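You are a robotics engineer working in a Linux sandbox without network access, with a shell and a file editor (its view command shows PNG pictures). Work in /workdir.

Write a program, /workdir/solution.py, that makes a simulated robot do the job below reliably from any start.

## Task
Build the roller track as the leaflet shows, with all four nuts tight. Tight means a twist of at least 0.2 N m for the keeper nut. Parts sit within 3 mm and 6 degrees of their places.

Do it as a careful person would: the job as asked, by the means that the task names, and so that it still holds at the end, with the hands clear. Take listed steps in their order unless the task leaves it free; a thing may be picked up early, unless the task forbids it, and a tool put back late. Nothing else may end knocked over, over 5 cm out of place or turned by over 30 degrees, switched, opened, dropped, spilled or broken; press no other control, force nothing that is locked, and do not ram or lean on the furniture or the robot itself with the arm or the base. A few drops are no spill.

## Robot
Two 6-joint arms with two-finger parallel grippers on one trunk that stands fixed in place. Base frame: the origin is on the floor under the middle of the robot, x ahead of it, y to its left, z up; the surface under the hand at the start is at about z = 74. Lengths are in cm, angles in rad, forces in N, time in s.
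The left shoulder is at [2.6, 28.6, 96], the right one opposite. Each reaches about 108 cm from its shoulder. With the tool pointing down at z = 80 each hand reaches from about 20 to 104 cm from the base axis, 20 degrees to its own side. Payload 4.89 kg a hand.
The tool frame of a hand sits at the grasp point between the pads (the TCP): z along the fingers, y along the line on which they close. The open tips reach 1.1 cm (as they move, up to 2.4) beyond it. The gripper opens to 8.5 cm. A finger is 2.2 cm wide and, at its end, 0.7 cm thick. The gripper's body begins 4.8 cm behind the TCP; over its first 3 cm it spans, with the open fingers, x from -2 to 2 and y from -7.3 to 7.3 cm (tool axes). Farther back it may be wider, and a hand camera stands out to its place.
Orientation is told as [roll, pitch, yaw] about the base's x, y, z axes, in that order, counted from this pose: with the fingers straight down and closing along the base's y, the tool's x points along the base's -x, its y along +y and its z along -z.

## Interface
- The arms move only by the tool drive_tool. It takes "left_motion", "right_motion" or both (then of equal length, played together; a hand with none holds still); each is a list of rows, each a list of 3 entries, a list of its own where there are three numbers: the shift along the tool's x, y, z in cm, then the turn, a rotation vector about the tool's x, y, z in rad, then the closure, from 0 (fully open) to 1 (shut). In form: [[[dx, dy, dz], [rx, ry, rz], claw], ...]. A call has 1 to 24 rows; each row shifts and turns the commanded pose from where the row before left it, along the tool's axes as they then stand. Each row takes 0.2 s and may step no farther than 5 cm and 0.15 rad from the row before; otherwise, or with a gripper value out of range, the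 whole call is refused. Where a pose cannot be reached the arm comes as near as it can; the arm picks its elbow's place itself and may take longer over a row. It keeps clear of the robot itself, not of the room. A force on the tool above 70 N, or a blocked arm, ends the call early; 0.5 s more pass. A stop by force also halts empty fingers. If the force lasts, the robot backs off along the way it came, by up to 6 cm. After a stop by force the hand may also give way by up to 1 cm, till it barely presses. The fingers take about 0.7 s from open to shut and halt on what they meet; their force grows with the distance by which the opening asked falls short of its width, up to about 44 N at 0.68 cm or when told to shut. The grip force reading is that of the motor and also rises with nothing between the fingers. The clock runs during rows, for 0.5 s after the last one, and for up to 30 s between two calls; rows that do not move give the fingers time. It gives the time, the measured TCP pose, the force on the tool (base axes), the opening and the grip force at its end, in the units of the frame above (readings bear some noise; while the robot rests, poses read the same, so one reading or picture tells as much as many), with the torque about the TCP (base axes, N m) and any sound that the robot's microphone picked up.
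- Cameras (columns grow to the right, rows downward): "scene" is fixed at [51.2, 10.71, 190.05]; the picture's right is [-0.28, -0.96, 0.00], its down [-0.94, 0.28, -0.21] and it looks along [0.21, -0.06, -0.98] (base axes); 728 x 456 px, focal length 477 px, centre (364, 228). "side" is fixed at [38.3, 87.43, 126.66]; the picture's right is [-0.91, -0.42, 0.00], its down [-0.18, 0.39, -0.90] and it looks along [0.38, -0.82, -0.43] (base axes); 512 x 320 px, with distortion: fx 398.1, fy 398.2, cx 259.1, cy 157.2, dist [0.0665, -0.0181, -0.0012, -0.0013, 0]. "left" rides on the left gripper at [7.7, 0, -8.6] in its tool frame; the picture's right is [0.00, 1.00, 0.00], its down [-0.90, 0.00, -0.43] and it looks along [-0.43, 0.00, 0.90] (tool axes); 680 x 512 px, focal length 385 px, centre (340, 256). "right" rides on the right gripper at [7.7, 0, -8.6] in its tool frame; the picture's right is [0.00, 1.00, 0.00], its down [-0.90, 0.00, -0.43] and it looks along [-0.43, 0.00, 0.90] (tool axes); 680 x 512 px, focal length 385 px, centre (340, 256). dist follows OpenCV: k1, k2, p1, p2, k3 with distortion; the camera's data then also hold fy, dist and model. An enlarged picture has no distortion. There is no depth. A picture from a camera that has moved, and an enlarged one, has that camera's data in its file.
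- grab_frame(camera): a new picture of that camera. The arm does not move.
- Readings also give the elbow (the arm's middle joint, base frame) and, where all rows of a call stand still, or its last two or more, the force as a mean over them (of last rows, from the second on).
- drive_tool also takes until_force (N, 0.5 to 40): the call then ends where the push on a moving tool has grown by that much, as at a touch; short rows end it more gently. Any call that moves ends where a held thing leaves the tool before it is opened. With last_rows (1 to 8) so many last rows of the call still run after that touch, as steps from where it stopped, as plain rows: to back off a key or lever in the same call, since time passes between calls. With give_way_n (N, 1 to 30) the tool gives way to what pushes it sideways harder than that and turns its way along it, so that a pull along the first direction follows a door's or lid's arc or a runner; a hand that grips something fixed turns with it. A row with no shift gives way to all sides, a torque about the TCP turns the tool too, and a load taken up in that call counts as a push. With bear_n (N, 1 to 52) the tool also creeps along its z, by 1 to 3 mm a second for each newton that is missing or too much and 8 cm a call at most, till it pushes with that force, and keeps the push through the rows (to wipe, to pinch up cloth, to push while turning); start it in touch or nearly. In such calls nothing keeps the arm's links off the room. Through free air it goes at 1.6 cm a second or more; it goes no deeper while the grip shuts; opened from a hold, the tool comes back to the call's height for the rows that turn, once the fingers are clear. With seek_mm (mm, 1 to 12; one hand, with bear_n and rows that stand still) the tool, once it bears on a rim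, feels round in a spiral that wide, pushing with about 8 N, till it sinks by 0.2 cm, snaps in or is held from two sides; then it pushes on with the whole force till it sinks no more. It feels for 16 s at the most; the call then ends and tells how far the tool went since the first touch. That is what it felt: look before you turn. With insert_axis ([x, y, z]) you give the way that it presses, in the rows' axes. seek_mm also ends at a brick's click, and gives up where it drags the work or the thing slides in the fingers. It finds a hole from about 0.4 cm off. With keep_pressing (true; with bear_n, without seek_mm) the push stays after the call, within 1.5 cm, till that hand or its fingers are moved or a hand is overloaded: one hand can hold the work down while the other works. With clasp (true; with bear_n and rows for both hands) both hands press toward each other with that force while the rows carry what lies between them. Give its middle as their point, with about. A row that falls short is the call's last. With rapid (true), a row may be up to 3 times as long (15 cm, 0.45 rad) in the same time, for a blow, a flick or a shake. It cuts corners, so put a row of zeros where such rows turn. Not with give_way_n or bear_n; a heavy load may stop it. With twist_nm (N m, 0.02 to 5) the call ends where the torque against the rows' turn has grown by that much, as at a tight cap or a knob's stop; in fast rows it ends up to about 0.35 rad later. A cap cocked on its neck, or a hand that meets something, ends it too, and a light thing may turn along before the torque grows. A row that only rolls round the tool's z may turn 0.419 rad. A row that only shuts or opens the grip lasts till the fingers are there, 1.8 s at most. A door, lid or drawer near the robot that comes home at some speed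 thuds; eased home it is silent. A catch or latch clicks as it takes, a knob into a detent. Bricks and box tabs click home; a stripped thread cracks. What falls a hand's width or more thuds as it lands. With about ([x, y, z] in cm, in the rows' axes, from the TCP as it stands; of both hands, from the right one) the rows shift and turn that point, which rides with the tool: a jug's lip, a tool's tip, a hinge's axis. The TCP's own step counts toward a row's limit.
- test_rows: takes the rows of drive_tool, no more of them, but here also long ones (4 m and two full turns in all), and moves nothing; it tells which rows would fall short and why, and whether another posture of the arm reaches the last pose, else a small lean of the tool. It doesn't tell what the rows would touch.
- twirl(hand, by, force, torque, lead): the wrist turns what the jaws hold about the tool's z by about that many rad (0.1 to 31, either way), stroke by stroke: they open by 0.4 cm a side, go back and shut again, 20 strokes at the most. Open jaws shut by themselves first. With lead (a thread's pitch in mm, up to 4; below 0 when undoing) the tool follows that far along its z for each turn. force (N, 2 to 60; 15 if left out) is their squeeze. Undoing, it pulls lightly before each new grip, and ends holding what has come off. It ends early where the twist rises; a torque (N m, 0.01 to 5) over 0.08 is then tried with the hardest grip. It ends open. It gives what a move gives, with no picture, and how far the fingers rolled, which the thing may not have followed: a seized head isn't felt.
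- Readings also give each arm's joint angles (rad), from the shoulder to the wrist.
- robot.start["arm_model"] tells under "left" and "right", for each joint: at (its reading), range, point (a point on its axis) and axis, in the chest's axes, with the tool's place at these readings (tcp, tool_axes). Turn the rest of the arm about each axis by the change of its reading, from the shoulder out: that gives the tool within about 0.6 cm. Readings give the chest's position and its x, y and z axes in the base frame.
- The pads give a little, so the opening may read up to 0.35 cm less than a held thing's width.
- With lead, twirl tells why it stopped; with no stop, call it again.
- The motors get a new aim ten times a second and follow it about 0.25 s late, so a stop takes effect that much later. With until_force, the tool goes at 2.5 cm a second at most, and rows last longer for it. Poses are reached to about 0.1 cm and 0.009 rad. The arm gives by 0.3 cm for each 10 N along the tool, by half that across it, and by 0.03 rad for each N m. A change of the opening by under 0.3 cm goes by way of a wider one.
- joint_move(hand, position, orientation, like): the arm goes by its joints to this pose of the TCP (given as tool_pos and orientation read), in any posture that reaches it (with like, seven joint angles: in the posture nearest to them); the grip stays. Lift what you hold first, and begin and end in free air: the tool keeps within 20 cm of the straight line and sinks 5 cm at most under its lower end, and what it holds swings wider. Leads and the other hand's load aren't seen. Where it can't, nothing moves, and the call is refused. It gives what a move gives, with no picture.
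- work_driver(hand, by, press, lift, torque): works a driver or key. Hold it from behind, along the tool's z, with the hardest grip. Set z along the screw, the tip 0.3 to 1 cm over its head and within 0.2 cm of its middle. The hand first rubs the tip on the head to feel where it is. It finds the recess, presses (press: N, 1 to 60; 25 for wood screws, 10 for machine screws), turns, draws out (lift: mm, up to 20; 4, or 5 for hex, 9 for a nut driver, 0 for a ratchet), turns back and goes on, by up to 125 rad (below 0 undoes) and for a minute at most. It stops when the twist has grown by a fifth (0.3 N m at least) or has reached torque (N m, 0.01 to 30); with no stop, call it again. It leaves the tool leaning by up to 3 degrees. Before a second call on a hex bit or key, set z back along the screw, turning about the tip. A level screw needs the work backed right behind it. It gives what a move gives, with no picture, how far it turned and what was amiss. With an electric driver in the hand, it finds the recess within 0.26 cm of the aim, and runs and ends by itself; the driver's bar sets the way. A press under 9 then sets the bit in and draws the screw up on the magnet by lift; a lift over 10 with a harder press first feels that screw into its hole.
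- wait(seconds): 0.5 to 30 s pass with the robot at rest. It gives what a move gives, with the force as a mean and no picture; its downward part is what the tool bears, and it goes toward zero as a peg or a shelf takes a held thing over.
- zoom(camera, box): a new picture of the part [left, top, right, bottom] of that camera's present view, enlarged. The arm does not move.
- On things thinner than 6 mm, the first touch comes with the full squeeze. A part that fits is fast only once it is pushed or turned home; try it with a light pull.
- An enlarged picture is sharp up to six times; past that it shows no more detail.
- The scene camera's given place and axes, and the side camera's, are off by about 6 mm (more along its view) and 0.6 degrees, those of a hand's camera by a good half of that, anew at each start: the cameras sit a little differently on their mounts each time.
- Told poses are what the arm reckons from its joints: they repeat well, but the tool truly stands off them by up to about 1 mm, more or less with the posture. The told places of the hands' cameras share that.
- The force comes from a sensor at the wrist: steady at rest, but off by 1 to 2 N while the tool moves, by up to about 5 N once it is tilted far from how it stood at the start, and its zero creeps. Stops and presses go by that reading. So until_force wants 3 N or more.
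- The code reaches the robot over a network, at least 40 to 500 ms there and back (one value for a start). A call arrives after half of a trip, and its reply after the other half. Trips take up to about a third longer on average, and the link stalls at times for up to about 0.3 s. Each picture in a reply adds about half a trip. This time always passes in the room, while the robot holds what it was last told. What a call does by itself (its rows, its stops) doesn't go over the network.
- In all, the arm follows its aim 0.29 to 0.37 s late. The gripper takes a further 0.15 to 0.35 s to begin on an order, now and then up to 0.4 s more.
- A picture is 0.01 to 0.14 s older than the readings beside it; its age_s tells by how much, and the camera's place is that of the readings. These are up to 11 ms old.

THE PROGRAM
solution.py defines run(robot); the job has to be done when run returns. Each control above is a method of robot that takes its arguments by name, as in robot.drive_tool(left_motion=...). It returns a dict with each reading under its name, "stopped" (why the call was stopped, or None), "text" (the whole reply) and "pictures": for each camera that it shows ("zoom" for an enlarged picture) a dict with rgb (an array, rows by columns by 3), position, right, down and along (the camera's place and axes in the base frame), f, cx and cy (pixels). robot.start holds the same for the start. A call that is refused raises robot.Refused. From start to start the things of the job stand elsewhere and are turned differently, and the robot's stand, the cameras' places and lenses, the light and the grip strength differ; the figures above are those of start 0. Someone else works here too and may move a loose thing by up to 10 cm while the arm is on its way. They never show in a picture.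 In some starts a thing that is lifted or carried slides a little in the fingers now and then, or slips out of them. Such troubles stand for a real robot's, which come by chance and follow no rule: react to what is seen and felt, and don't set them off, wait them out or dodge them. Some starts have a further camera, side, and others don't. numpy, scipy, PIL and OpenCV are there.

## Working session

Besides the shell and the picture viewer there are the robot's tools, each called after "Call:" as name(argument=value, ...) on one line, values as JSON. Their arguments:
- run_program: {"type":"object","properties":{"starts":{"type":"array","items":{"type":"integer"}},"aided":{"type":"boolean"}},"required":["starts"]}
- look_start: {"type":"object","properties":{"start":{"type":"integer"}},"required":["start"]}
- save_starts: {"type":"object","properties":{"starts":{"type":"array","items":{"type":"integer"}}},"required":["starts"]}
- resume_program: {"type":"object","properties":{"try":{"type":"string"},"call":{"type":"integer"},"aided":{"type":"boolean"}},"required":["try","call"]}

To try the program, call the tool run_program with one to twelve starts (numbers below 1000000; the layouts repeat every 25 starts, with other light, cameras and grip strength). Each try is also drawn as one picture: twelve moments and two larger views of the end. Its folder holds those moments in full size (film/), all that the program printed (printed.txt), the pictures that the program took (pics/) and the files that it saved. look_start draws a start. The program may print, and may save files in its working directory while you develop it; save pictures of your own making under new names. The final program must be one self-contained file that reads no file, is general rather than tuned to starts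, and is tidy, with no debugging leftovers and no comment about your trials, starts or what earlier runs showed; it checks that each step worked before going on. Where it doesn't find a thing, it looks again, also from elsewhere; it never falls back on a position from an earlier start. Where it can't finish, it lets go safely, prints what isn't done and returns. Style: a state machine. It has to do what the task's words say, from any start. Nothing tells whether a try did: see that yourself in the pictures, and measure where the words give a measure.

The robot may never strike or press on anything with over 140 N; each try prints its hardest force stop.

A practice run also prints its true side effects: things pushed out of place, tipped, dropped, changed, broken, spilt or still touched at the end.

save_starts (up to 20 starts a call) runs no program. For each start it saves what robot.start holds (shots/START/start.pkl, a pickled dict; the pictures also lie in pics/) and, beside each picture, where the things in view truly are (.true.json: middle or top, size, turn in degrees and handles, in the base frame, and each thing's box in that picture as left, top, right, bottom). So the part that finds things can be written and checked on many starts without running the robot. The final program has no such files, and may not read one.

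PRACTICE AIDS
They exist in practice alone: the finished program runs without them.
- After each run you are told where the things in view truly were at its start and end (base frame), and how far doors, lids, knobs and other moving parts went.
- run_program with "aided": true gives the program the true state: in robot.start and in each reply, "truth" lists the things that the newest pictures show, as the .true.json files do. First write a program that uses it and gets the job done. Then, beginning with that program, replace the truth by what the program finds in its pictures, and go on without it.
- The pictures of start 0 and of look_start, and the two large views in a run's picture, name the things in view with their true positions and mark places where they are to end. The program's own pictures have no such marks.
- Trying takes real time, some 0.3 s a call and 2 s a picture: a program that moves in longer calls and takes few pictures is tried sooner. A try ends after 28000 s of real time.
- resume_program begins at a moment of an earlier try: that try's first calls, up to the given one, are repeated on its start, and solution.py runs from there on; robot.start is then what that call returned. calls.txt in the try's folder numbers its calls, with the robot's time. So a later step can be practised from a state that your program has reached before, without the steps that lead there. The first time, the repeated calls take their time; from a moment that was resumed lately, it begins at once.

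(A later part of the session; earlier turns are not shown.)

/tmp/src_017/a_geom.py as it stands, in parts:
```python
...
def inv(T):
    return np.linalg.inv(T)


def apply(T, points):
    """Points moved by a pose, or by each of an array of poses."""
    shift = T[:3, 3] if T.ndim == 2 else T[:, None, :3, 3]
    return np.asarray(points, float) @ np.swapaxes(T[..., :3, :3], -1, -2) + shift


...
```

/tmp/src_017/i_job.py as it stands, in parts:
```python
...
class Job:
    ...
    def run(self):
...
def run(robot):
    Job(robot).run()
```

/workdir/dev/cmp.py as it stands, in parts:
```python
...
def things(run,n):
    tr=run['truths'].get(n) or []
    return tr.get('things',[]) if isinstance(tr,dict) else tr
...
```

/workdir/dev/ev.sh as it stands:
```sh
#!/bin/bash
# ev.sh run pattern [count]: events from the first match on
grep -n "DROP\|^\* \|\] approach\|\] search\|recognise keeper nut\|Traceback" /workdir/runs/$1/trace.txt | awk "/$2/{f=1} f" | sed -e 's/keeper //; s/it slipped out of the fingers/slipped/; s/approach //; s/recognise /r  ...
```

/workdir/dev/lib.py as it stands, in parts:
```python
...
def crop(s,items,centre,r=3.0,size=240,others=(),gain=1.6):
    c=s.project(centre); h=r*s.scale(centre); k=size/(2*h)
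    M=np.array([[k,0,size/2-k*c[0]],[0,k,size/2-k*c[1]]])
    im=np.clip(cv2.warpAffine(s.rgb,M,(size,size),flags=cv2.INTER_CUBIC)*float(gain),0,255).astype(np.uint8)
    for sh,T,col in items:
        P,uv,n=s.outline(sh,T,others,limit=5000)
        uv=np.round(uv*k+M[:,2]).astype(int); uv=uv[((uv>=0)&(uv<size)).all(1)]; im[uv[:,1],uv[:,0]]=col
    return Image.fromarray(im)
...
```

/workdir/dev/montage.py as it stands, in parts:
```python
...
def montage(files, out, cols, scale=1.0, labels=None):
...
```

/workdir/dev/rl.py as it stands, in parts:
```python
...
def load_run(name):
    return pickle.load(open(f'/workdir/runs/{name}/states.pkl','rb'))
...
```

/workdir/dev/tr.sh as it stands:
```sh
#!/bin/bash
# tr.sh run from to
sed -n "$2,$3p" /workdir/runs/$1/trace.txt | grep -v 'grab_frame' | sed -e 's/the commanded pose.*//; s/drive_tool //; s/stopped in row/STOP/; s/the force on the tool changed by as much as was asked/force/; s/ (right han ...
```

View /workdir/dev/m1.png

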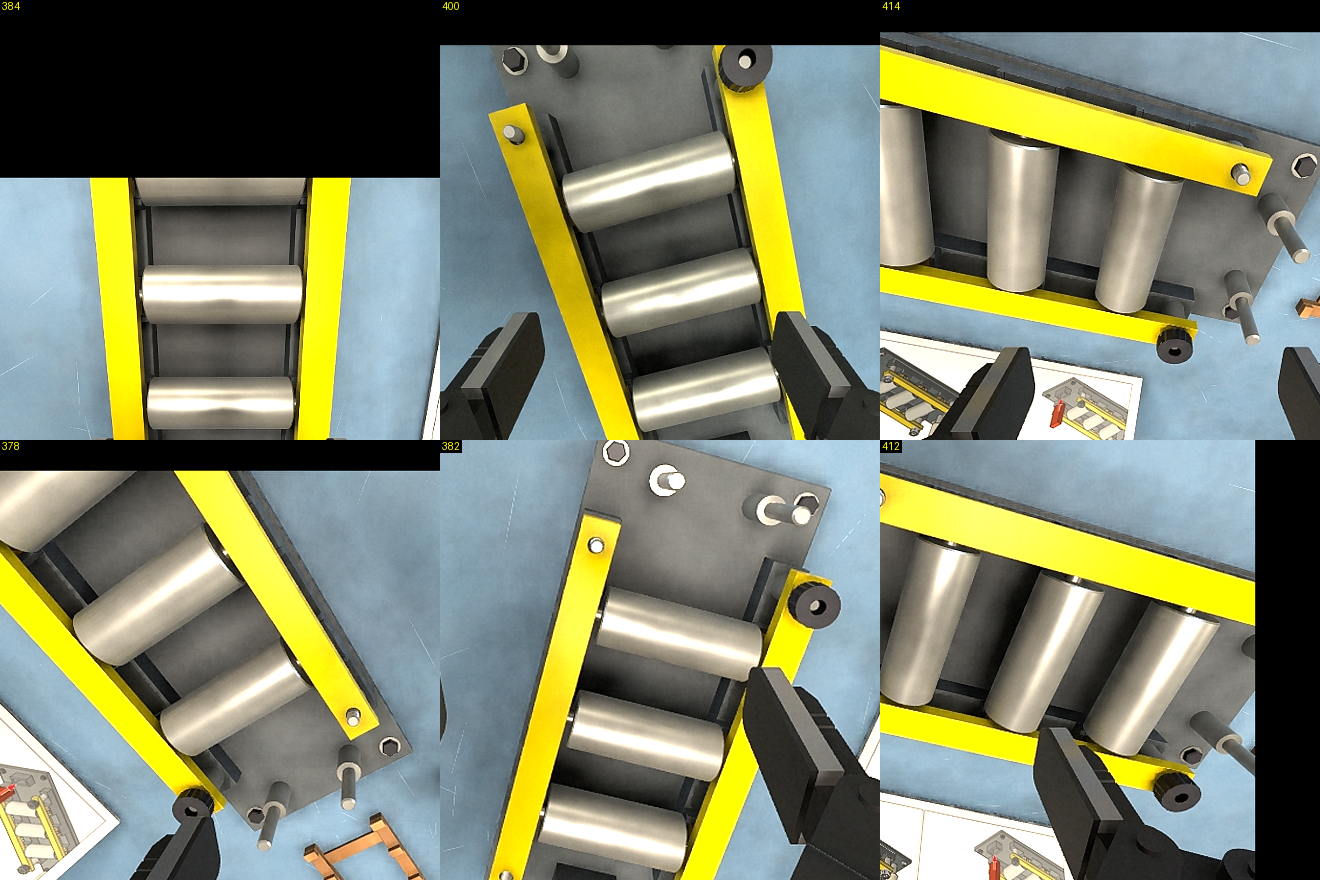

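```bash
cd /workdir/dev; cat > z7.py <<'EOF'
from rl import *
from cmp import things
name='017_start153'; run=load_run(name); P=inv(run['states'][-1][2]['plate']); print(apply(P,run['states'][-1][2]['leaflet'][:3,3]))
seen={}
for n in sorted(run['truths']):
    if n>376:
        for t in things(run,n):
            if t['name']=='keeper nut': seen.setdefault(tuple(apply(P,t['centre']).round().astype(int).tolist()),[]).append(n)
print({k:(v[0],v[-1]) for k,v in seen.items()})
fs=sorted(glob.glob(f'../runs/{name}/film/*.png')); print([os.path.basename(f) for f in fs])
montage([Image.open(f'../runs/{name}/film.png').crop((0,600,1280,1000))],'m1.png',1,1,[''])
EOF
OPENBLAS_NUM_THREADS=1 python3 z7.py
```

```text
[17.96  -9.197  0.   ]
{(6, -34, 1): (378, 416), (0, -44, 1): (378, 436), (-6, 12, 9): (421, 421), (-6, 12, 8): (423, 423), (-6, 12, 7): (434, 732), (1, -40, 1): (445, 478), (3, -34, 1): (488, 522), (6, -12, 9): (526, 526), (6, -12, 8): (528, 528), (6, -12, 7): (536, 732)}
['00_0s.png', '01_38s.png', '02_134s.png', '03_195s.png', '04_298s.png', '05_472s.png', '06_663s.png', '07_1183s.png', '08_1403s.png', '09_1716s.png', '10_2111s.png', '11_2376s.png']
```

View /workdir/dev/m1.png

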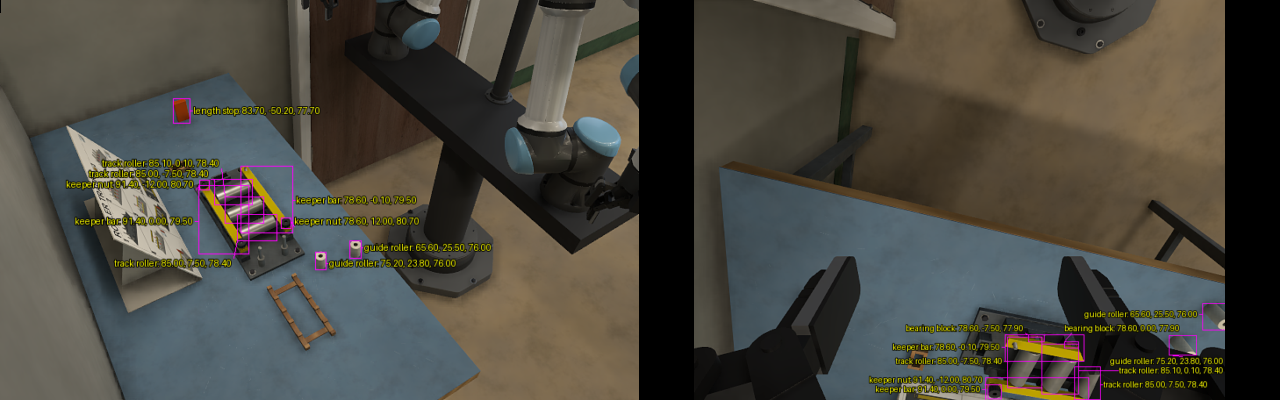

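```bash
cd /workdir/dev; python3 -c "
from PIL import Image
im=Image.open('../runs/017_start153/film.png').crop((1000,600,1180,680)).resize((900,400),Image.BICUBIC).point(lambda v:min(255,int(v*2.2)));im.save('m1.png')"; cd ..; dev/tr.sh 017_start159 $(grep -n "to be taken afresh" runs/017_start159/trace.txt | head -1 | cut -d: -f1 | awk '{print $1-24, $1+34}') 150
```

```text
    home_in [-0.027, 0.025, 0.036] -> [-0.037, 0.005, 0.026] [-0.0011, -0.0024, 0.0014]
[598] insert
  #599 r r6 c1.0 UF t=1733.7 pos [78.53, -12.08, 82.72] F [-0.3, 0.0, 0.0] op 2.39  
  #600 r r2 c1.0 t=1734.8 pos [78.54, -12.1, 84.26] F [-0.3, -0.1, -0.6] op 2.39  
    inserted, left 1.34
[600] line_up
    held keeper nut 0.75 shift [-0.005, -0.0, 0.009] turn [0.001, -0.001, -0.0]
    truth-fit [0.02, 0.04, -0.45] truth-expected [0.01, 0.04, -0.44] tilt 179
    home_in [0.028, 0.008, -0.003] -> [0.028, 0.008, -0.003] [0.0003, 0.0063, 0.0014]
[601] insert
  #602 r r6 c1.0 UF t=1737.2 pos [78.53, -12.08, 82.63] F [-0.2, 0.0, 0.3] op 2.39  
  #603 r r2 c1.0 t=1738.3 pos [78.52, -12.06, 84.23] F [-0.2, -0.6, -0.6] op 2.39  
    inserted, left 1.32
[603] line_up
    held keeper nut 0.72 shift [-0.006, -0.002, 0.004] turn [0.002, -0.0, -0.0]
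    truth-fit [0.04, -0.0, -0.48] truth-expected [0.03, -0.0, -0.48] tilt 179
    home_in [0.029, -0.004, 0.042] -> [0.029, -0.004, 0.042] [0.0006, 0.0089, 0.0013]
[604] insert
  #605 r r6 c1.0 UF t=1740.7 pos [78.53, -12.06, 82.7] F [-0.2, -0.2, 0.2] op 2.39  
  #606 r r2 c1.0 t=1741.8 pos [78.57, -12.07, 84.26] F [-0.5, -0.1, -0.4] op 2.39  
    inserted, left 1.34
[606] put_aside
* 1742 keeper nut: to be taken afresh
[606] carry
  #607 r r8 c1.0 t=1744.2 pos [69.9, -12.01, 80.63] F [0.0, -0.1, 0.1] op 2.39  
[607] set_down
    held keeper nut 0.76 shift [-0.023, 0.009, 0.043] turn [0.001, 0.001, -0.0]
    truth-fit [0.15, 0.0, -0.53] truth-expected [0.13, 0.01, -0.48] tilt 179
  #609 r r11 c1.0 UF t=1747.3 pos [69.9, -12.02, 76.48] F [-0.1, 0.0, 1.7] op 2.39 STOP 11: force; 
[609] let_go
  #610 r r1 c1.0 t=1748.2 pos [69.9, -12.02, 76.48] F [0.1, 0.1, 0.7] op 2.39  
  #611 r r1 c0.62 t=1749.4 pos [69.9, -12.03, 76.48] F [-0.1, 0.2, 0.5] op 3.2  
  #612 r r3 c0.62 t=1750.7 pos [69.93, -12.03, 78.96] F [-0.1, -0.3, -0.3] op 3.2  
  #613 r r6 c0.62 t=1752.6 pos [69.91, -12.01, 86.05] F [0.1, 0.0, -0.3] op 3.2  
    recognise keeper nut True [70.01, -11.98, 74.23] moved [0.048, 0.002] merit 0.82
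* 1753 keeper nut set down on the table
[614] choose
[614] approach keeper nut [70.0, -12.0, 74.2] -> 0 right cost 2.5 w 2.6 room 3 tilt 0/0 hold [-0.0, 0.0, 2.24]
  #615 r r2 c0.47 t=1755.6 pos [70.03, -12.03, 85.89] F [-0.1, -0.3, 0.2] op 4.52  
    recognise keeper nut True [70.02, -11.99, 74.22] moved [0.017, 0.0] merit 0.78
[616] grip
  #617 r r6 c0.47 UF t=1760.2 pos [70.04, -12.04, 76.45] F [-0.1, -0.4, 0.3] op 4.52  
    home_in [-0.018, 0.053, 0.009] -> [-0.018, 0.053, 0.009] [-0.0011, -0.0034, -0.0017]
  #618 r r1 c1.0 t=1761.8 pos [70.04, -12.05, 76.49] F [0.1, -0.6, 1.2] op 2.39  
[618] carry
  #619 r r13 c1.0 t=1765.2 pos [78.61, -12.01, 85.14] F [-0.3, -0.2, -0.6] op 2.39  
[619] line_up
    held keeper nut 0.74 shift [-0.034, 0.003, 0.01] turn [-0.003, 0.005, 0.0]
    truth-fit [0.12, -0.07, -0.5] truth-expected [0.08, -0.06, -0.49] tilt 180
  #621 r r1 c1.0 UF t=1766.6 pos [78.62, -11.91, 84.31] F [-0.5, 0.1, 0.5] op 2.39  
    held keeper nut 0.7 shift [0.0, -0.002, -0.003] turn [-0.002, 0.001, 0.0]
    truth-fit [0.12, -0.07, -0.53] truth-expected [0.12, -0.07, -0.53] tilt 180
```

View /workdir/dev/m1.png

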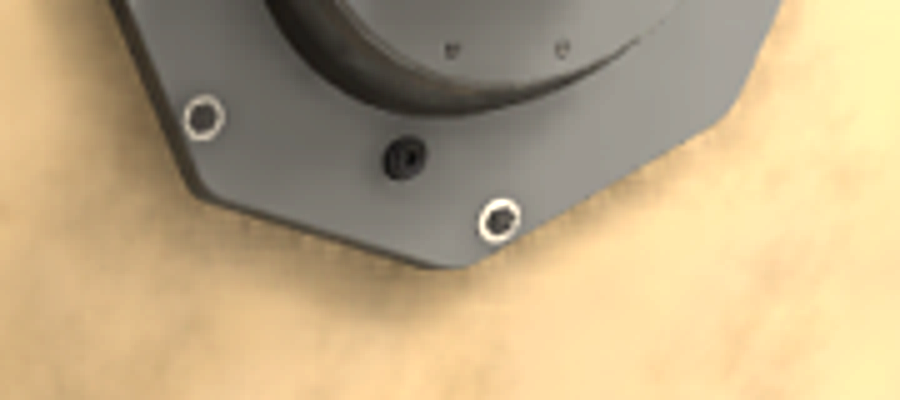

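```bash
cd /workdir; dev/ev.sh 017_start169 "approach keeper nut" 200 | grep -v " r nut True.*merit 0.9" | head -62
```

```text
597:[303] nut [67.9,-33.1,74.8] -> 1 right cost 2.3 w 2.6 room 3 tilt 0/0 hold [0.0,0.0,1.94]
629:* 848 nut in place
631:[319] nut [76.1,-39.5,74.7] -> 2 right cost 2.2 w 2.6 room 3 tilt 0/0 hold [-0.0,0.0,1.94]
642: DROP nut [6.0,-12.0,11.0]
643:* 864 nut: slipped
647:[328] search
666:[338] nut [96.6,-44.0,74.7] -> 0 right cost 2.4 w 2.6 room 3 tilt 0/0 hold [0.0,0.0,1.94]
677: DROP nut [2.0,-22.0,7.0]
678:* 906 nut: slipped
682:[347] search
692: r nut True [89.35,-31.07,74.78] moved [0.043,0.0] merit 0.81
701:[357] nut [96.1,-43.8,74.8] -> 0 right cost 2.3 w 2.6 room 3 tilt 0/0 hold [0.0,0.0,1.94]
704: r nut True [96.08,-43.82,74.75] moved [0.039,0.0] merit 0.88
712: DROP nut [-6.0,-12.0,11.0]
713:* 947 nut: slipped
717:[366] search
729: r nut True [89.35,-31.06,74.74] moved [0.037,0.0] merit 0.81
764: r nut True [89.37,-31.06,74.77] moved [0.031,0.0] merit 0.82
774:[404] nut [103.3,-52.3,74.8] -> None right cost 6.1 w 2.6 room 3 tilt 15/15 hold [-0.54,0.0,2.02]
795:* 1116 nut set down on the table
797:[416] nut [70.0,-19.1,74.7] -> 3 left cost 4.5 w 2.6 room 3 tilt 8/8 hold [-0.19,0.19,2.07]
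809:* 1138 nut: slipped
813:[426] search
858: r nut True [89.36,-31.07,74.75] moved [0.023,0.0] merit 0.81
859: r nut True [67.56,-22.54,74.73] moved [0.02,0.0] merit 0.78
870:[466] nut [89.4,-31.1,74.8] -> None right cost 8.5 w 2.6 room 3 tilt 45/45 hold [-0.0,-1.29,-1.79]
874: r nut True [89.38,-31.02,74.75] moved [0.054,0.0] merit 0.66
882:* 1323 nut: slipped
886:[476] search
897: r nut True [67.56,-22.55,74.77] moved [0.041,0.0] merit 0.83
931: r nut True [67.59,-22.57,74.3] moved [0.467,3.126] merit 0.81
932: r nut True [81.35,-27.23,76.11] moved [0.054,0.017] merit 0.84
942:[514] nut [67.6,-22.6,74.3] -> 3 left cost 5.0 w 2.6 room 3 tilt 8/8 hold [-0.16,0.27,2.37]
947: r nut True [67.57,-22.59,74.36] moved [0.061,0.012] merit 0.85
993:* 1519 nut: to be taken afresh
1006: r nut True [70.03,-3.96,74.39] moved [0.069,0.003] merit 0.89
1007:* 1532 nut set down on the table
1009:[551] nut [70.0,-4.0,74.4] -> 3 left cost 5.0 w 2.6 room 3 tilt 8/8 hold [-0.15,0.25,2.22]
1012: r nut True [70.02,-3.97,74.39] moved [0.011,0.0] merit 0.85
1054:* 1569 nut: to be taken afresh
1067: r nut True [70.04,-4.01,74.36] moved [0.068,0.003] merit 0.89
1068:* 1582 nut set down on the table
1070:[582] nut [70.0,-4.0,74.4] -> 3 left cost 5.2 w 2.6 room 3 tilt 7/8 hold [0.15,-0.25,2.22]
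1099:* 1611 nut: to be taken afresh
1103:* 1618 nut: slipped
1107:[602] search
1152: r nut True [81.43,-27.2,76.16] moved [0.095,0.015] merit 0.74
1153: r nut True [84.69,-26.89,77.33] moved [0.122,0.197] merit 0.54
1164:[642] nut [81.4,-27.2,76.2] -> 2 right cost 6.7 w 2.6 room 2 tilt 53/0 hold [0.0,-0.0,2.39]
1197:* 1962 nut in place
1199:[659] nut [74.4,3.6,75.3] -> None right cost 11.0 w 2.6 room 2 tilt 53/38 hold [1.45,-0.15,1.89]
1202: r nut True [74.39,3.54,75.29] moved [0.039,0.014] merit 0.78
1220:* 1992 nut set down on the table
1222:[671] nut [70.0,-6.9,74.7] -> 3 left cost 5.0 w 2.6 room 3 tilt 7/8 hold [-0.19,0.19,2.07]
1238:* 2016 nut: to be taken afresh
1253:* 2034 nut set down on the table
1255:[688] nut [70.1,5.1,74.7] -> 3 left cost 5.0 w 2.6 room 3 tilt 8/8 hold [-0.19,0.19,2.07]
1258: r nut True [70.07,5.04,74.75] moved [0.022,0.0] merit 0.82
1266:* 2048 nut: slipped
1270:[697] search
1284:[703] nut [71.5,5.2,74.7] -> 3 left cost 5.0 w 2.6 room 3 tilt 8/8 hold [0.26,-0.07,2.07]
1295:* 2082 nut: slipped
```

```bash
cd /workdir && ls src dev runs | head -150 && wc -l src/*.py && cat build.sh
```

```text
dev:
ba.py
ba2.py
ba3.py
ba4.py
ba4_cam.pkl
ba4_tool.pkl
ba_004_start0_tool.pkl
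ba_cam.pkl
ba_tool.pkl
bars.py
base.py
calib.pkl
cases.pkl
chk.py
cl.py
cmp.py
core.py
d1.pkl
d1.py
d2.py
d3.pkl
d3.py
d4.py
d5.py
dims.py
drop.py
dry.py
e1.py
e2.py
e3.py
e4.py
ev.sh
ins.py
lastv.py
layouts.pkl
lib.py
m1.png
m2.png
m3.png
m_cam.png
m_tool.png
mk.py
montage.py
o1.txt
o2.txt
p1.py
p2.py
parts1.pkl
parts10.pkl
parts11.pkl
parts12.pkl
parts13.pkl
parts2.pkl
parts5.pkl
parts6.pkl
parts7.pkl
parts9.pkl
ph.py
ph2.py
ph3.py
pk.py
plates.pkl
pv.py
reg.py
reg2.py
rl.py
s1.py
s10.py
s2.py
s3.py
s4.py
s5.py
s6.py
s7.py
s8.py
s9.py
sl.py
sv.py
svall.py
t1.py
t10.py
t11.py
t12.py
t13.py
t2.py
t3.py
t4.py
t5.py
t6.py
t7.py
t8.py
t9.py
tb.py
tb0.pkl
tb1.pkl
tr.sh
tr2.py
trace.py
tri.py
ts.py
u1.py
u2.pkl
u2.py
u3.py
u4.py
u5.py
v1.py
v2.py
v3.py
v4.py
v5.py
vw.py
w1.py
w2.py
w3.py
w4.py
w5.py
w6.py
w7.py
w8.py
w9.py
x1.py
x2.py
z1.py
z2.py
z3.py
z4.py
z5.py
z6.py
z7.py

runs:
002_start0
003_start0
004_start0
004_start25
005_start0
006_start1
006_start10
006_start11
006_start12
006_start13
006_start2
006_start3
006_start4
006_start5
006_start6
006_start7
006_start9
   192 src/a_geom.py
   213 src/b_models.py
   216 src/c_sight.py
   120 src/d_find.py
   145 src/e_arm.py
   222 src/f_world.py
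   391 src/g_spot.py
   304 src/h_plan.py
   477 src/i_job.py
  2280 total
#!/bin/bash
# build.sh [final | extra python line...]
cd /workdir
if [ "$1" = final ]; then cat src/*.py > solution.py; else cat src/*.py dev/trace.py > solution.py; for l in "$@"; do echo "$l" >> solution.py; done; fi
python -c "import ast;ast.parse(open('solution.py').read())" && wc -l solution.py
```

```bash
cd /workdir && cat src/g_spot.py
```

```text
# ----------------------------------------------------------------------------------------------
# Finding the loose parts: colour proposes, edges decide.
# ----------------------------------------------------------------------------------------------

SEARCH_CELL = 0.25
GREY = (ROLLER, NUT, GUIDE)
SURE, FAIR, LIKELY, FAINT = 0.68, 0.56, 0.48, 0.36  # levels of credibility
IN_PLACE = 0.27  # how far a part may seem to be off its seat


def colours(world, sight):
    """For each kind, how well each pixel suits it."""
    if sight.colours is None:
        warm, green, bright = tints(sight)
        hue = green / np.maximum(warm, 0.3)
        grey = ramp(warm, 0.08, 0.2) * ramp(warm, 0.7, 0.55)
        plate = np.float32(sight.cover([(PLATE, world.plate)], 2))
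        contrast = bright - (np.median(bright[plate > 0]) if plate.any() else 0)
        off_plate = 1 - np.maximum(plate, np.float32(0.5) * sight.cover([(LEAFLET, world.leaflet)]))
        maps = {BLOCK: ramp(warm, 0.55, 0.9) * ramp(hue, 0.06, 0.13) * ramp(hue, 0.37, 0.29),
                BAR: ramp(warm, 0.7, 1.2) * ramp(hue, 0.2, 0.28),
                STOP: ramp(warm, 1.0, 1.3) * ramp(hue, 0.15, 0.09),
                ROLLER: grey * (off_plate + plate * ramp(contrast, 0.0, 0.25)),
                GUIDE: grey * (off_plate * ramp(bright, -0.8, -0.2) + plate * ramp(contrast, 0.05, 0.4)),
                NUT: grey * (off_plate * ramp(bright, 0.2, -0.1) + plate * ramp(contrast, -0.05, -0.3))}
        sight.colours = {kind: (255 * suits).astype(np.uint8) for kind, suits in maps.items()}
    return sight.colours


def footprint(kind, T):
    """A filter that responds to the part's outline from above, filled, amid something else."""
    flat = kind.skin @ T[:2, :3].T / SEARCH_CELL
    half = math.ceil(abs(flat).max()) + 4
    inside = np.zeros((2 * half + 1,) * 2, np.uint8)
    for hull in kind.shape.hulls:
        corners = np.round(hull @ T[1::-1, :3].T / SEARCH_CELL + half).astype(np.int32)
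        cv2.fillConvexPoly(inside, cv2.convexHull(corners), 1)
    near, far = (cv2.dilate(inside, np.ones((k, k))) for k in (3, 7))
    return (inside / inside.sum() - 0.8 * (far - near) / (far - near).sum()).astype(np.float32)


def unexplained(kind, sight, known):
    """A mask of the pixels that show neither the hand nor a known part of much the same colour as a kind."""
    return 1 - sight.cover(sight.blockers + [part.body for part in known if (part.kind in GREY) == (kind in GREY)], 2)


def proposals(world, kind, sights, known, relief, region):
    """Places in a region where a kind's colour shows, best first, each with likely poses.

    Those on the table come apart from those on the plate, whose many shadows would crowd them out."""
    x, y = (np.arange(low, high, SEARCH_CELL) for low, high in region.T)
    cells = np.stack(np.meshgrid(x, y, [0], indexing="ij"), -1)[:, :, 0]
    on_plate = (abs(cells[..., :2]) < PLATE.high[:2]).all(-1)
    ground = apply(world.plate, cells)
    ground[..., 2] -= on_plate * relief.headroom(ground, 0)
    masks = [unexplained(kind, sight, known) for sight in sights]
    scores, lies, top = [], [], np.float32(0)
    for rank, rest in enumerate(kind.rests):
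        points = ground + rest[:3, 3]
        votes, total = np.zeros(cells.shape[:2]), 0.01
        for sight, mask in zip(sights, masks):
            pixels = sight.project(points)
            weight = sight.frames(pixels) * sample(mask, pixels) * unit(sight.eye - points)[..., 2] ** 6
            votes, total = votes + weight * sample(colours(world, sight)[kind], pixels) / 255, total + weight
        votes = ((votes / total) ** 1.5).astype(np.float32)
        for yaw in kind.yaws(rest):
            lies.append((rank, turn(yaw * Z) @ rest))
            score = cv2.filter2D(votes, -1, footprint(kind, lies[-1][1]), borderType=cv2.BORDER_CONSTANT)
            scores.append(cv2.convertScaleAbs(np.maximum(score, 0), alpha=255))
            top = np.maximum(top, score)
    peaks = np.argwhere((top == cv2.dilate(top, np.ones((9, 9)))) & (top > 0.12))
    zones = {False: [], True: []}
    for i, j in sorted(peaks, key=lambda peak: -top[tuple(peak)]):
        order = np.argsort([-int(score[i, j]) for score in scores])[:12 if kind.is_long else None]
        zones[on_plate[i, j]].append([(lies[k][0], world.plate @ shifted(lies[k][1], cells[i, j])) for k in order])
    return zones.values()


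def clearest(sights, kind, T, others, count):
    """The pictures that show most of a part; of a bar, those that show an end, if any do."""
    points = apply(T, kind.skin[:30]) + 0.3 * Z
    if kind is BAR:
        ends = apply(T, [hole + s * X for hole in BAR_HOLES for s in SIDES]) + 0.6 * Z
        sights = [sight for sight in sights if sight.sees(ends, others).any()] or sights
    shown = [(sight.sees(points, others).mean() ** 2 * sight.scale(T[:3, 3]) * unit(sight.eye - T[:3, 3])[2] ** 2, sight)
             for sight in sights]
    return [sight for merit, sight in ranked(shown)[:count] if merit > 1]


def refit(world, kind, T, sights, others, slack):
    """A part's pose from its edges; one that lies flat is kept so."""
    if kind is BAR:
        T = fit(kind.shape, T, sights, (1, 1, 0.02, 1e-3, 1e-3, 0.2), slack, None, others)
        T = lock_on(kind.shape, T, sights, np.arange(-2.5, 2.5, 0.1)[:, None] * T[:3, 1], others)[1]
    freedom = (1, 1, 0.3, 0.08, 0.08, 0.2)
    for level, height in kind.levelled(T, 0.015):
        if abs(world.height(T[:3, 3]) - height) < 0.2:
            T, freedom = shifted(level, (height - world.height(T[:3, 3])) * Z), (1, 1, 0.02, 1e-3, 1e-3, 0.2)
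        elif not kind.is_long:
            T, freedom = level, (1, 1, 0.2, 1e-3, 1e-3, 0.2)
    return fit(kind.shape, T, sights, freedom, slack, None, others)


def clutter(kind, T, sights, others):
    """The share of a part's faces that shows edges which the part hasn't got."""
    edgy = [np.zeros(1)]
    for sight in sights:
        points = apply(T, kind.skin[:400] * 0.95)
        pixels, edges = sight.project(points[sight.sees(points, others)]), sight.outline(kind.shape, T, others)[1]
        plain = pixels[norm(pixels[:, None] - edges).min(1, initial=99) > 1.5 + 0.13 * sight.scale(T[:3, 3])]
        edgy.append(ramp(np.sqrt(sample(sight.tensor(0), plain)[:, ::2].sum(1)), 0.08, 0.2))
    return np.concatenate(edgy).mean()


def credibility(world, kind, T, sights, others):
    """How well a part at this pose explains the pictures, by edges and by colour, from 0 to 1."""
    suits = [np.zeros(1)]
    for sight in sights:
        points = apply(T, kind.skin[:300] * 0.85)
        pixels = sight.project(points[sight.sees(points, others)])
        is_glare = sample(sight.rgb, pixels)[:, :2].min(1) > 245
        suits.append(np.maximum(sample(colours(world, sight)[kind], pixels) / 255, 0.5 * is_glare))
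    shown = support(kind.shape, T, sights, others, 0.07) - (clutter(kind, T, sights, others) if kind is BLOCK else 0)
    return shown * (0.5 + 0.5 * ramp(np.concatenate(suits).mean(), 0.1, 0.55))


def overlaps(kind, T, bodies):
    """Whether a part would cut into one of the bodies, or coincide with it."""
    skin, core = apply(T, kind.skin[:400]), apply(T, kind.skin[:100] / 2)
    return any((shape.distance(apply(inv(B), skin)) < -0.25).mean() > 0.04
               or (shape.distance(apply(inv(B), core)) < 0).mean() > 0.3 for shape, B in bodies)


def rate(world, kind, T, sights, others, relief):
    """A loose part's credibility and pose.

    It counts against it to lean, above all where there's nothing to lean on, and against a small one to be hidden."""
    points, views = apply(T, kind.skin[:300]), clearest(sights, kind, T, others, 3)
    is_uneven = np.ptp(points[:, 2] - relief.headroom(points, 1)) > 0.3
    is_square = abs(T[2, :3]).max() > math.cos(0.04) or kind.levelled(T, 0.04)
    shown = sum(sight.sees(points[:60] + 0.3 * Z, others).mean() for sight in views) / min(len(sights), 2.5)
    doubt = (0 if is_square else 0.05 if is_uneven else 0.18) + 0.3 * max(1 - shown, 0) * (not kind.is_long)
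    return (credibility(world, kind, T, views, others) - doubt) * (not overlaps(kind, T, others)), T


def examine(world, kind, guesses, sights, known, relief):
    """The best pose of a part near some guesses, with its credibility."""
    others = world.fixtures() + [part.body for part in known]
    views = clearest(sights, kind, relief.lay(kind, guesses[0][1]), others, 3)
    shifts = grid(0.5 + 0.1 * kind.half.max(), 0.18) @ world.plate[:3, :3].T
    tries = [(*lock_on(kind.shape, relief.lay(kind, T), views[:2], shifts, others), rank, T) for rank, T in guesses]
    results = []
    for rank in {entry[2] for entry in tries}:
        _, locked, _, T = best([entry for entry in tries if entry[2] == rank])
        starts = [relief.lay(kind, pose(locked[:3, 3], T[:3, :3])), locked]
        if rank == guesses[0][0]:
            starts.append(relief.lay(kind, guesses[0][1]))
        for start in starts:
            fitted = refit(world, kind, start, views, others, 0.3 + 0.03 * kind.half.max())
            results.append((rate(world, kind, fitted, sights, others, relief)[0] - 0.05 * (rank > 0), fitted))
    return best(results)


def heart(world, kind, place, sights, known):
    """The point above a place on the table at which the pictures show most of a kind's colour."""
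    heights = world.plate[2, 3] + np.arange(0.7, 9, 0.2)
    points, votes = (place * (1, 1, 0) + grid(2, 0.2) + heights[:, None, None] * Z).reshape(-1, 3), 0
    for sight in sights:
        suits = np.float32(colours(world, sight)[kind] * unexplained(kind, sight, known))
        suits = cv2.GaussianBlur(suits, (0, 0), 0.7 * sight.scale(place))
        votes = votes + sample(suits, sight.project(points)) * sight.frames(sight.project(points))
    return points[np.argmax(votes - 3 * world.height(points))]


def examine_askew(world, kind, guess, sights, known, relief):
    """The best pose of a part about a guess, however it may lean, with its credibility."""
    rng = np.random.default_rng(0)
    others = world.fixtures() + [part.body for part in known]
    views = clearest(sights, kind, shifted(guess, Z), others, 3)
    shifts = np.array(list(itertools.product(ticks(0.5, 0.25), ticks(0.5, 0.25), ticks(0.7, 0.35))))
    if kind.is_long:
        tries = [shifted(guess @ turn(rng.normal(0, 0.2, 3)), rng.normal((0, 0, -1), 0.7)) for _ in range(400)]
    else:
        middle = heart(world, kind, guess[:3, 3], views, known)
        tries = [pose(middle, swing(Z, unit(rng.normal(size=3))) @ rot(rng.uniform(0, 2 * np.pi) * Z))
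                 for _ in range(400 if kind.axis is None else 100)]
    for spread in np.array((0.2, 0.12, 0)) * min(1, 3 / kind.half.max()):
        locked = ranked(lock_on(kind.shape, T, views, shifts, others) for T in tries)
        tries = [T @ turn(rng.normal(0, spread, 3) * (k > 0)) for _, T in locked[:16] for k in range(6 if spread else 1)]
    results = [(0.0, tries[0])]
    for T in tries:
        T = fit(kind.shape, T, views, (1, 1, 1, 0.2, 0.2, 0.2), 0.35, None, others)
        if len(showing(views, kind, T, others, 0.5)) > 1:
            flat = [refit(world, kind, relief.lay(kind, level), views, others, 0.3) for level, _ in kind.levelled(T, 0.2)]
            results += [rate(world, kind, candidate, sights, others, relief) for candidate in (T, *flat)]
    merit, T = best(results)
    return merit - 0.05, T


def yellow_depth(world, sight, bars):
    """For each pixel, about how many cm it lies inside a patch of a bar's colour; nought where that can't be told."""
    yellow = cv2.morphologyEx(np.uint8(colours(world, sight)[BAR] > 110), cv2.MORPH_CLOSE, np.ones((13, 13)))
    inside, outside = (cv2.distanceTransform(mask, cv2.DIST_L2, 3) for mask in (yellow, 1 - yellow))
    return np.clip((inside - outside) / (sight.f / 27), -0.6, 1) * (1 - sight.cover(sight.blockers + bars, 3))


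def trace_bar(world, sights, bars):
    """The pose of the line in space that runs through most yellow, apart from the given bars, or None.

    A population of lines, each given by its two ends, is bred towards it."""
    rng = np.random.default_rng(0)
    fields = [(sight, yellow_depth(world, sight, bars)) for sight in sights]
    seeds = [(sight, np.argwhere(field > 0.25)[:, ::-1]) for sight, field in fields]
    lines = [sight.onto(rng.choice(pixels, (1500, 2)), world.plate[2, 3] + rng.uniform(0.5, 8, (1500, 2, 1)))
             for sight, pixels in seeds if len(pixels) > 100]
    if len(lines) < 2:
        return None
    lines = np.vstack(lines)
    for noise in np.geomspace(1, 0.03, 40):
        lines[..., 2] = np.clip(lines[..., 2], world.plate[2, 3] + 0.4, world.plate[2, 3] + 14)
        along = unit(lines[:, 1] - lines[:, 0])
        along *= np.sign(along @ along[0])[:, None]
        points = lines.mean(1)[:, None] + np.linspace(-12.9, 12.9, 18)[:, None] * along[:, None]
        views = [(sight.project(points), sight, field) for sight, field in fields]
        scores = sum((sample(field, pixels) * sight.frames(pixels)).sum(1) for pixels, sight, field in views)
        fittest = points[np.argsort(-scores)[:60]][:, [0, -1]]
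        a, b, c = rng.choice(fittest, (3, 300))
        lines = np.vstack([fittest, a + 0.6 * (b - c) + rng.normal(0, noise, a.shape)])
    along = unit(lines[0, 1] - lines[0, 0])
    across = unit(np.cross(along, Z))
    return pose(lines[0].mean(0), np.transpose([across, along, np.cross(across, along)]))


def examine_bars(world, sights, known, relief):
    """Credibilities and poses of bars, which may lie flat, lean on something or stand on edge."""
    others = world.fixtures() + [part.body for part in known]
    bars = [body for body in others if body[0] is BAR.shape]
    while (traced := trace_bar(world, sights, bars)) is not None:
        views = clearest(sights, BAR, traced, others, 3)
        starts = [relief.lay(BAR, pose(traced[:3, 3], swing(traced[:3, 2], Z) @ traced[:3, :3]))]
        starts += [traced @ turn(roll * Y) for roll in np.arange(-2, 4) * np.pi / 6]
        fits = [refit(world, BAR, T, views, others, 0.5) for T in starts]
        rated = [rate(world, BAR, T, sights, others, relief) for T in fits]
        merit, T = best((merit - 0.05 * (k > 0), T) for k, (merit, T) in enumerate(rated))
        bars.append((BAR.shape, T if merit > LIKELY else traced))
        yield merit, T


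def spot(world, kind, sights, wanted, region, without=()):
    """Credibilities and poses of up to so many parts of a kind that the pictures show, other than the known ones."""
    known = [part for part in world.parts if part not in without]
    relief = Relief(world.plate, [body for body in world.bodies(without) if body[0] is not LEAFLET])
    found, doubtful = [], []

    def is_lacking():
        return len(distinct(kind, [entry for entry in found if entry[0] > SURE])) < wanted

    for zone, count in zip(proposals(world, kind, sights, known, relief, region), (2 * wanted + 5, 20)):
        tried = []
        for guesses in zone[:count]:
            if is_lacking():
                found.append(examine(world, kind, guesses, sights, known, relief))
                tried.append(found[-1])
        doubtful += [T for merit, T in tried if merit < SURE][:wanted + 1]
        doubtful += [T for merit, T in ranked(tried[wanted + 1:]) if FAINT < merit < SURE][:2]
    if kind is BAR:
        found += itertools.islice(examine_bars(world, sights, known, relief), wanted + 1)
    elif len(sights) > 1:
        for T in doubtful:
            if is_lacking():
                found.append(examine_askew(world, kind, T, sights, known, relief))
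    return distinct(kind, found)[:wanted]


def distinct(kind, found):
    """Finds in the order of their credibility, less those that a better one overlaps."""
    kept = []
    for merit, T in ranked(found):
        if not overlaps(kind, T, [(kind.shape, other) for _, other in kept]):
            kept.append((merit, T))
    return kept


def around(world, place, reach):
    """The region of the table about a place."""
    return np.clip(apply(inv(world.plate), place)[:2] + np.array([[-reach], [reach]]), *TABLE_TOP)


def realign(world, sight, others):
    """Corrects a picture's camera by the plate's edges in it. Returns where the plate stands by the arm's readings."""
    plate = fit(PLATE, world.plate, [sight], (0.2, 0.2, 0.1, 0.003, 0.003, 0.005), 0.25, None, others)
    sight.camera = world.plate @ inv(plate) @ sight.camera
    sight.blockers = [(shape, world.plate @ inv(plate) @ T) for shape, T in sight.blockers]
    return plate


def showing(sights, kind, T, others, share):
    """The pictures that would show so much of a part."""
    return [sight for sight in sights if sight.sees(apply(T, kind.skin[:60]) + 0.3 * Z, others).mean() > share]


def examine_seat(world, kind, seat, sights, without=()):
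    """The credibility and the pose of a part that is in a seat, or clearly caught on the way into it."""
    seated, others = world.seat_pose(kind, seat), world.bodies(without)
    views = clearest(sights, kind, seated, others, 2)
    tries = []
    for rise in np.arange(0, kind.entry, 0.45):
        T = fit(kind.shape, shifted(seated, rise * Z), views, (0.05, 0.05, 0.03, 3e-3, 3e-3, 0.015), 0.15, None, others)
        merit = credibility(world, kind, T, views, others)
        tries.append((merit - 0.15 * (rise > 0), merit, T))
    return best(tries)[1:]


def is_seated(world, kind, seat, sights, without=()):
    merit, T = examine_seat(world, kind, seat, sights, without)
    return merit > LIKELY and kind.apart(world.seat_pose(kind, seat), T)[0] < IN_PLACE


def recognise(world, part, sights):
    """Finds a loose part again, where it was or near by; tells whether it did."""
    kind, others = part.kind, world.bodies([part])
    if part.stud is not None:
        merit, part.pose = examine_seat(world, kind, part.stud, sights, [part])
        return merit > FAIR
    views = clearest(sights, kind, part.pose, others, 3)
    T = refit(world, kind, part.pose, views, others, 0.35)
    tries = [(credibility(world, kind, T, views, others) + 0.05, T)]
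    if tries[0][0] < SURE + 0.1:
        for _, T in spot(world, kind, sights, 1, around(world, part.place, 10 + kind.half.max()), [part]):
            merit = credibility(world, kind, T, clearest(sights, kind, T, others, 3), others)
            tries.append((merit - 0.15 * ramp(norm(T[:3, 3] - part.place), 1, 2), T))
    merit, part.pose = best(tries)
    return merit > LIKELY - world.lenience


def adopt(world, kind, sights):
    """Takes note of missing parts that turn out to be in or on a seat."""
    for seat in world.free_seats(kind):
        T = world.seat_pose(kind, seat)
        views = showing(sights, kind, T, world.bodies(), 0.4)
        if world.missing(kind) and views and not any(norm(part.place - T[:3, 3]) < 1.5 for part in world.loose(kind)):
            merit, seen = examine_seat(world, kind, seat, views)
            if merit > SURE:
                part = Part(kind, seen)
                if kind is NUT:
                    part.stud = seat
                elif kind.apart(T, seen)[0] < IN_PLACE:
                    part.pose, part.seat = T, seat
                world.parts.append(part)


def gather(world, sights, region, least):
    """Looks for the missing parts in a region, and takes note of the finds that have at least so much credibility."""
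    for kind in (BAR, STOP, ROLLER, BLOCK, GUIDE, NUT):
        adopt(world, kind, sights)
        if world.missing(kind):
            found = spot(world, kind, sights, world.missing(kind), region)
            world.parts += [Part(kind, T) for merit, T in found if merit > least]
            world.leads[kind] = next((Part(kind, T) for merit, T in found if 0.1 < merit <= least), None)


def review(world, sights, region, least):
    """Brings the parts in a region up to date with new pictures; first the missing ones, which may hide others."""
    earlier = world.loose()
    gather(world, sights, region, least)
    for part in earlier:
        near = (abs(apply(inv(world.plate), part.place)[:2] - region.mean(0)) < np.diff(region, axis=0) / 2).all()
        views = showing(sights, part.kind, part.pose, world.bodies([part]), 0.7)
        if near and views and not recognise(world, part, views):
            world.parts.remove(part)
    if not set(earlier) <= set(world.parts):
        gather(world, sights, region, least)


def fit_held(kind, hold, sight, others):
    """The pose of a part between the fingers, where it may have slid or turned, and its support."""
    expected, axes = sight.tool @ inv(hold), sight.tool[:3, :3]
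    steady = fit(kind.shape, expected, [sight], (0.2, 0.1, 0.05, 0.01, 0.01, 0.03), 0.2, axes, others)
    pads = shifted(sight.tool, 1.5 * axes[:, 2])
    tries = [lock_on(kind.shape, pads @ turn(angle * Y) @ inv(pads) @ expected, [sight],
                     grid(1.2, 0.1, axes[:, 0], axes[:, 2]), others) for angle in np.arange(-8, 9) * 0.05]
    starts = [steady] + [T for _, T in ranked(tries)[:2]]
    slid = [fit(kind.shape, T, [sight], (0.5, 0.1, 0.5, 0.02, 0.1, 0.03), 0.2, axes, others) for T in starts]
    fits = []
    for T in (steady, *slid):
        shown = support(kind.shape, T, [sight], others, 0.03)
        doubt = 0.1 * (T is not steady) + 0.7 * angle_between(T, expected) + 0.1 * abs((T - expected)[:3, 3] @ axes[:, 0])
        fits.append((shown - doubt, shown, T))
    return best(fits)[1:]
```

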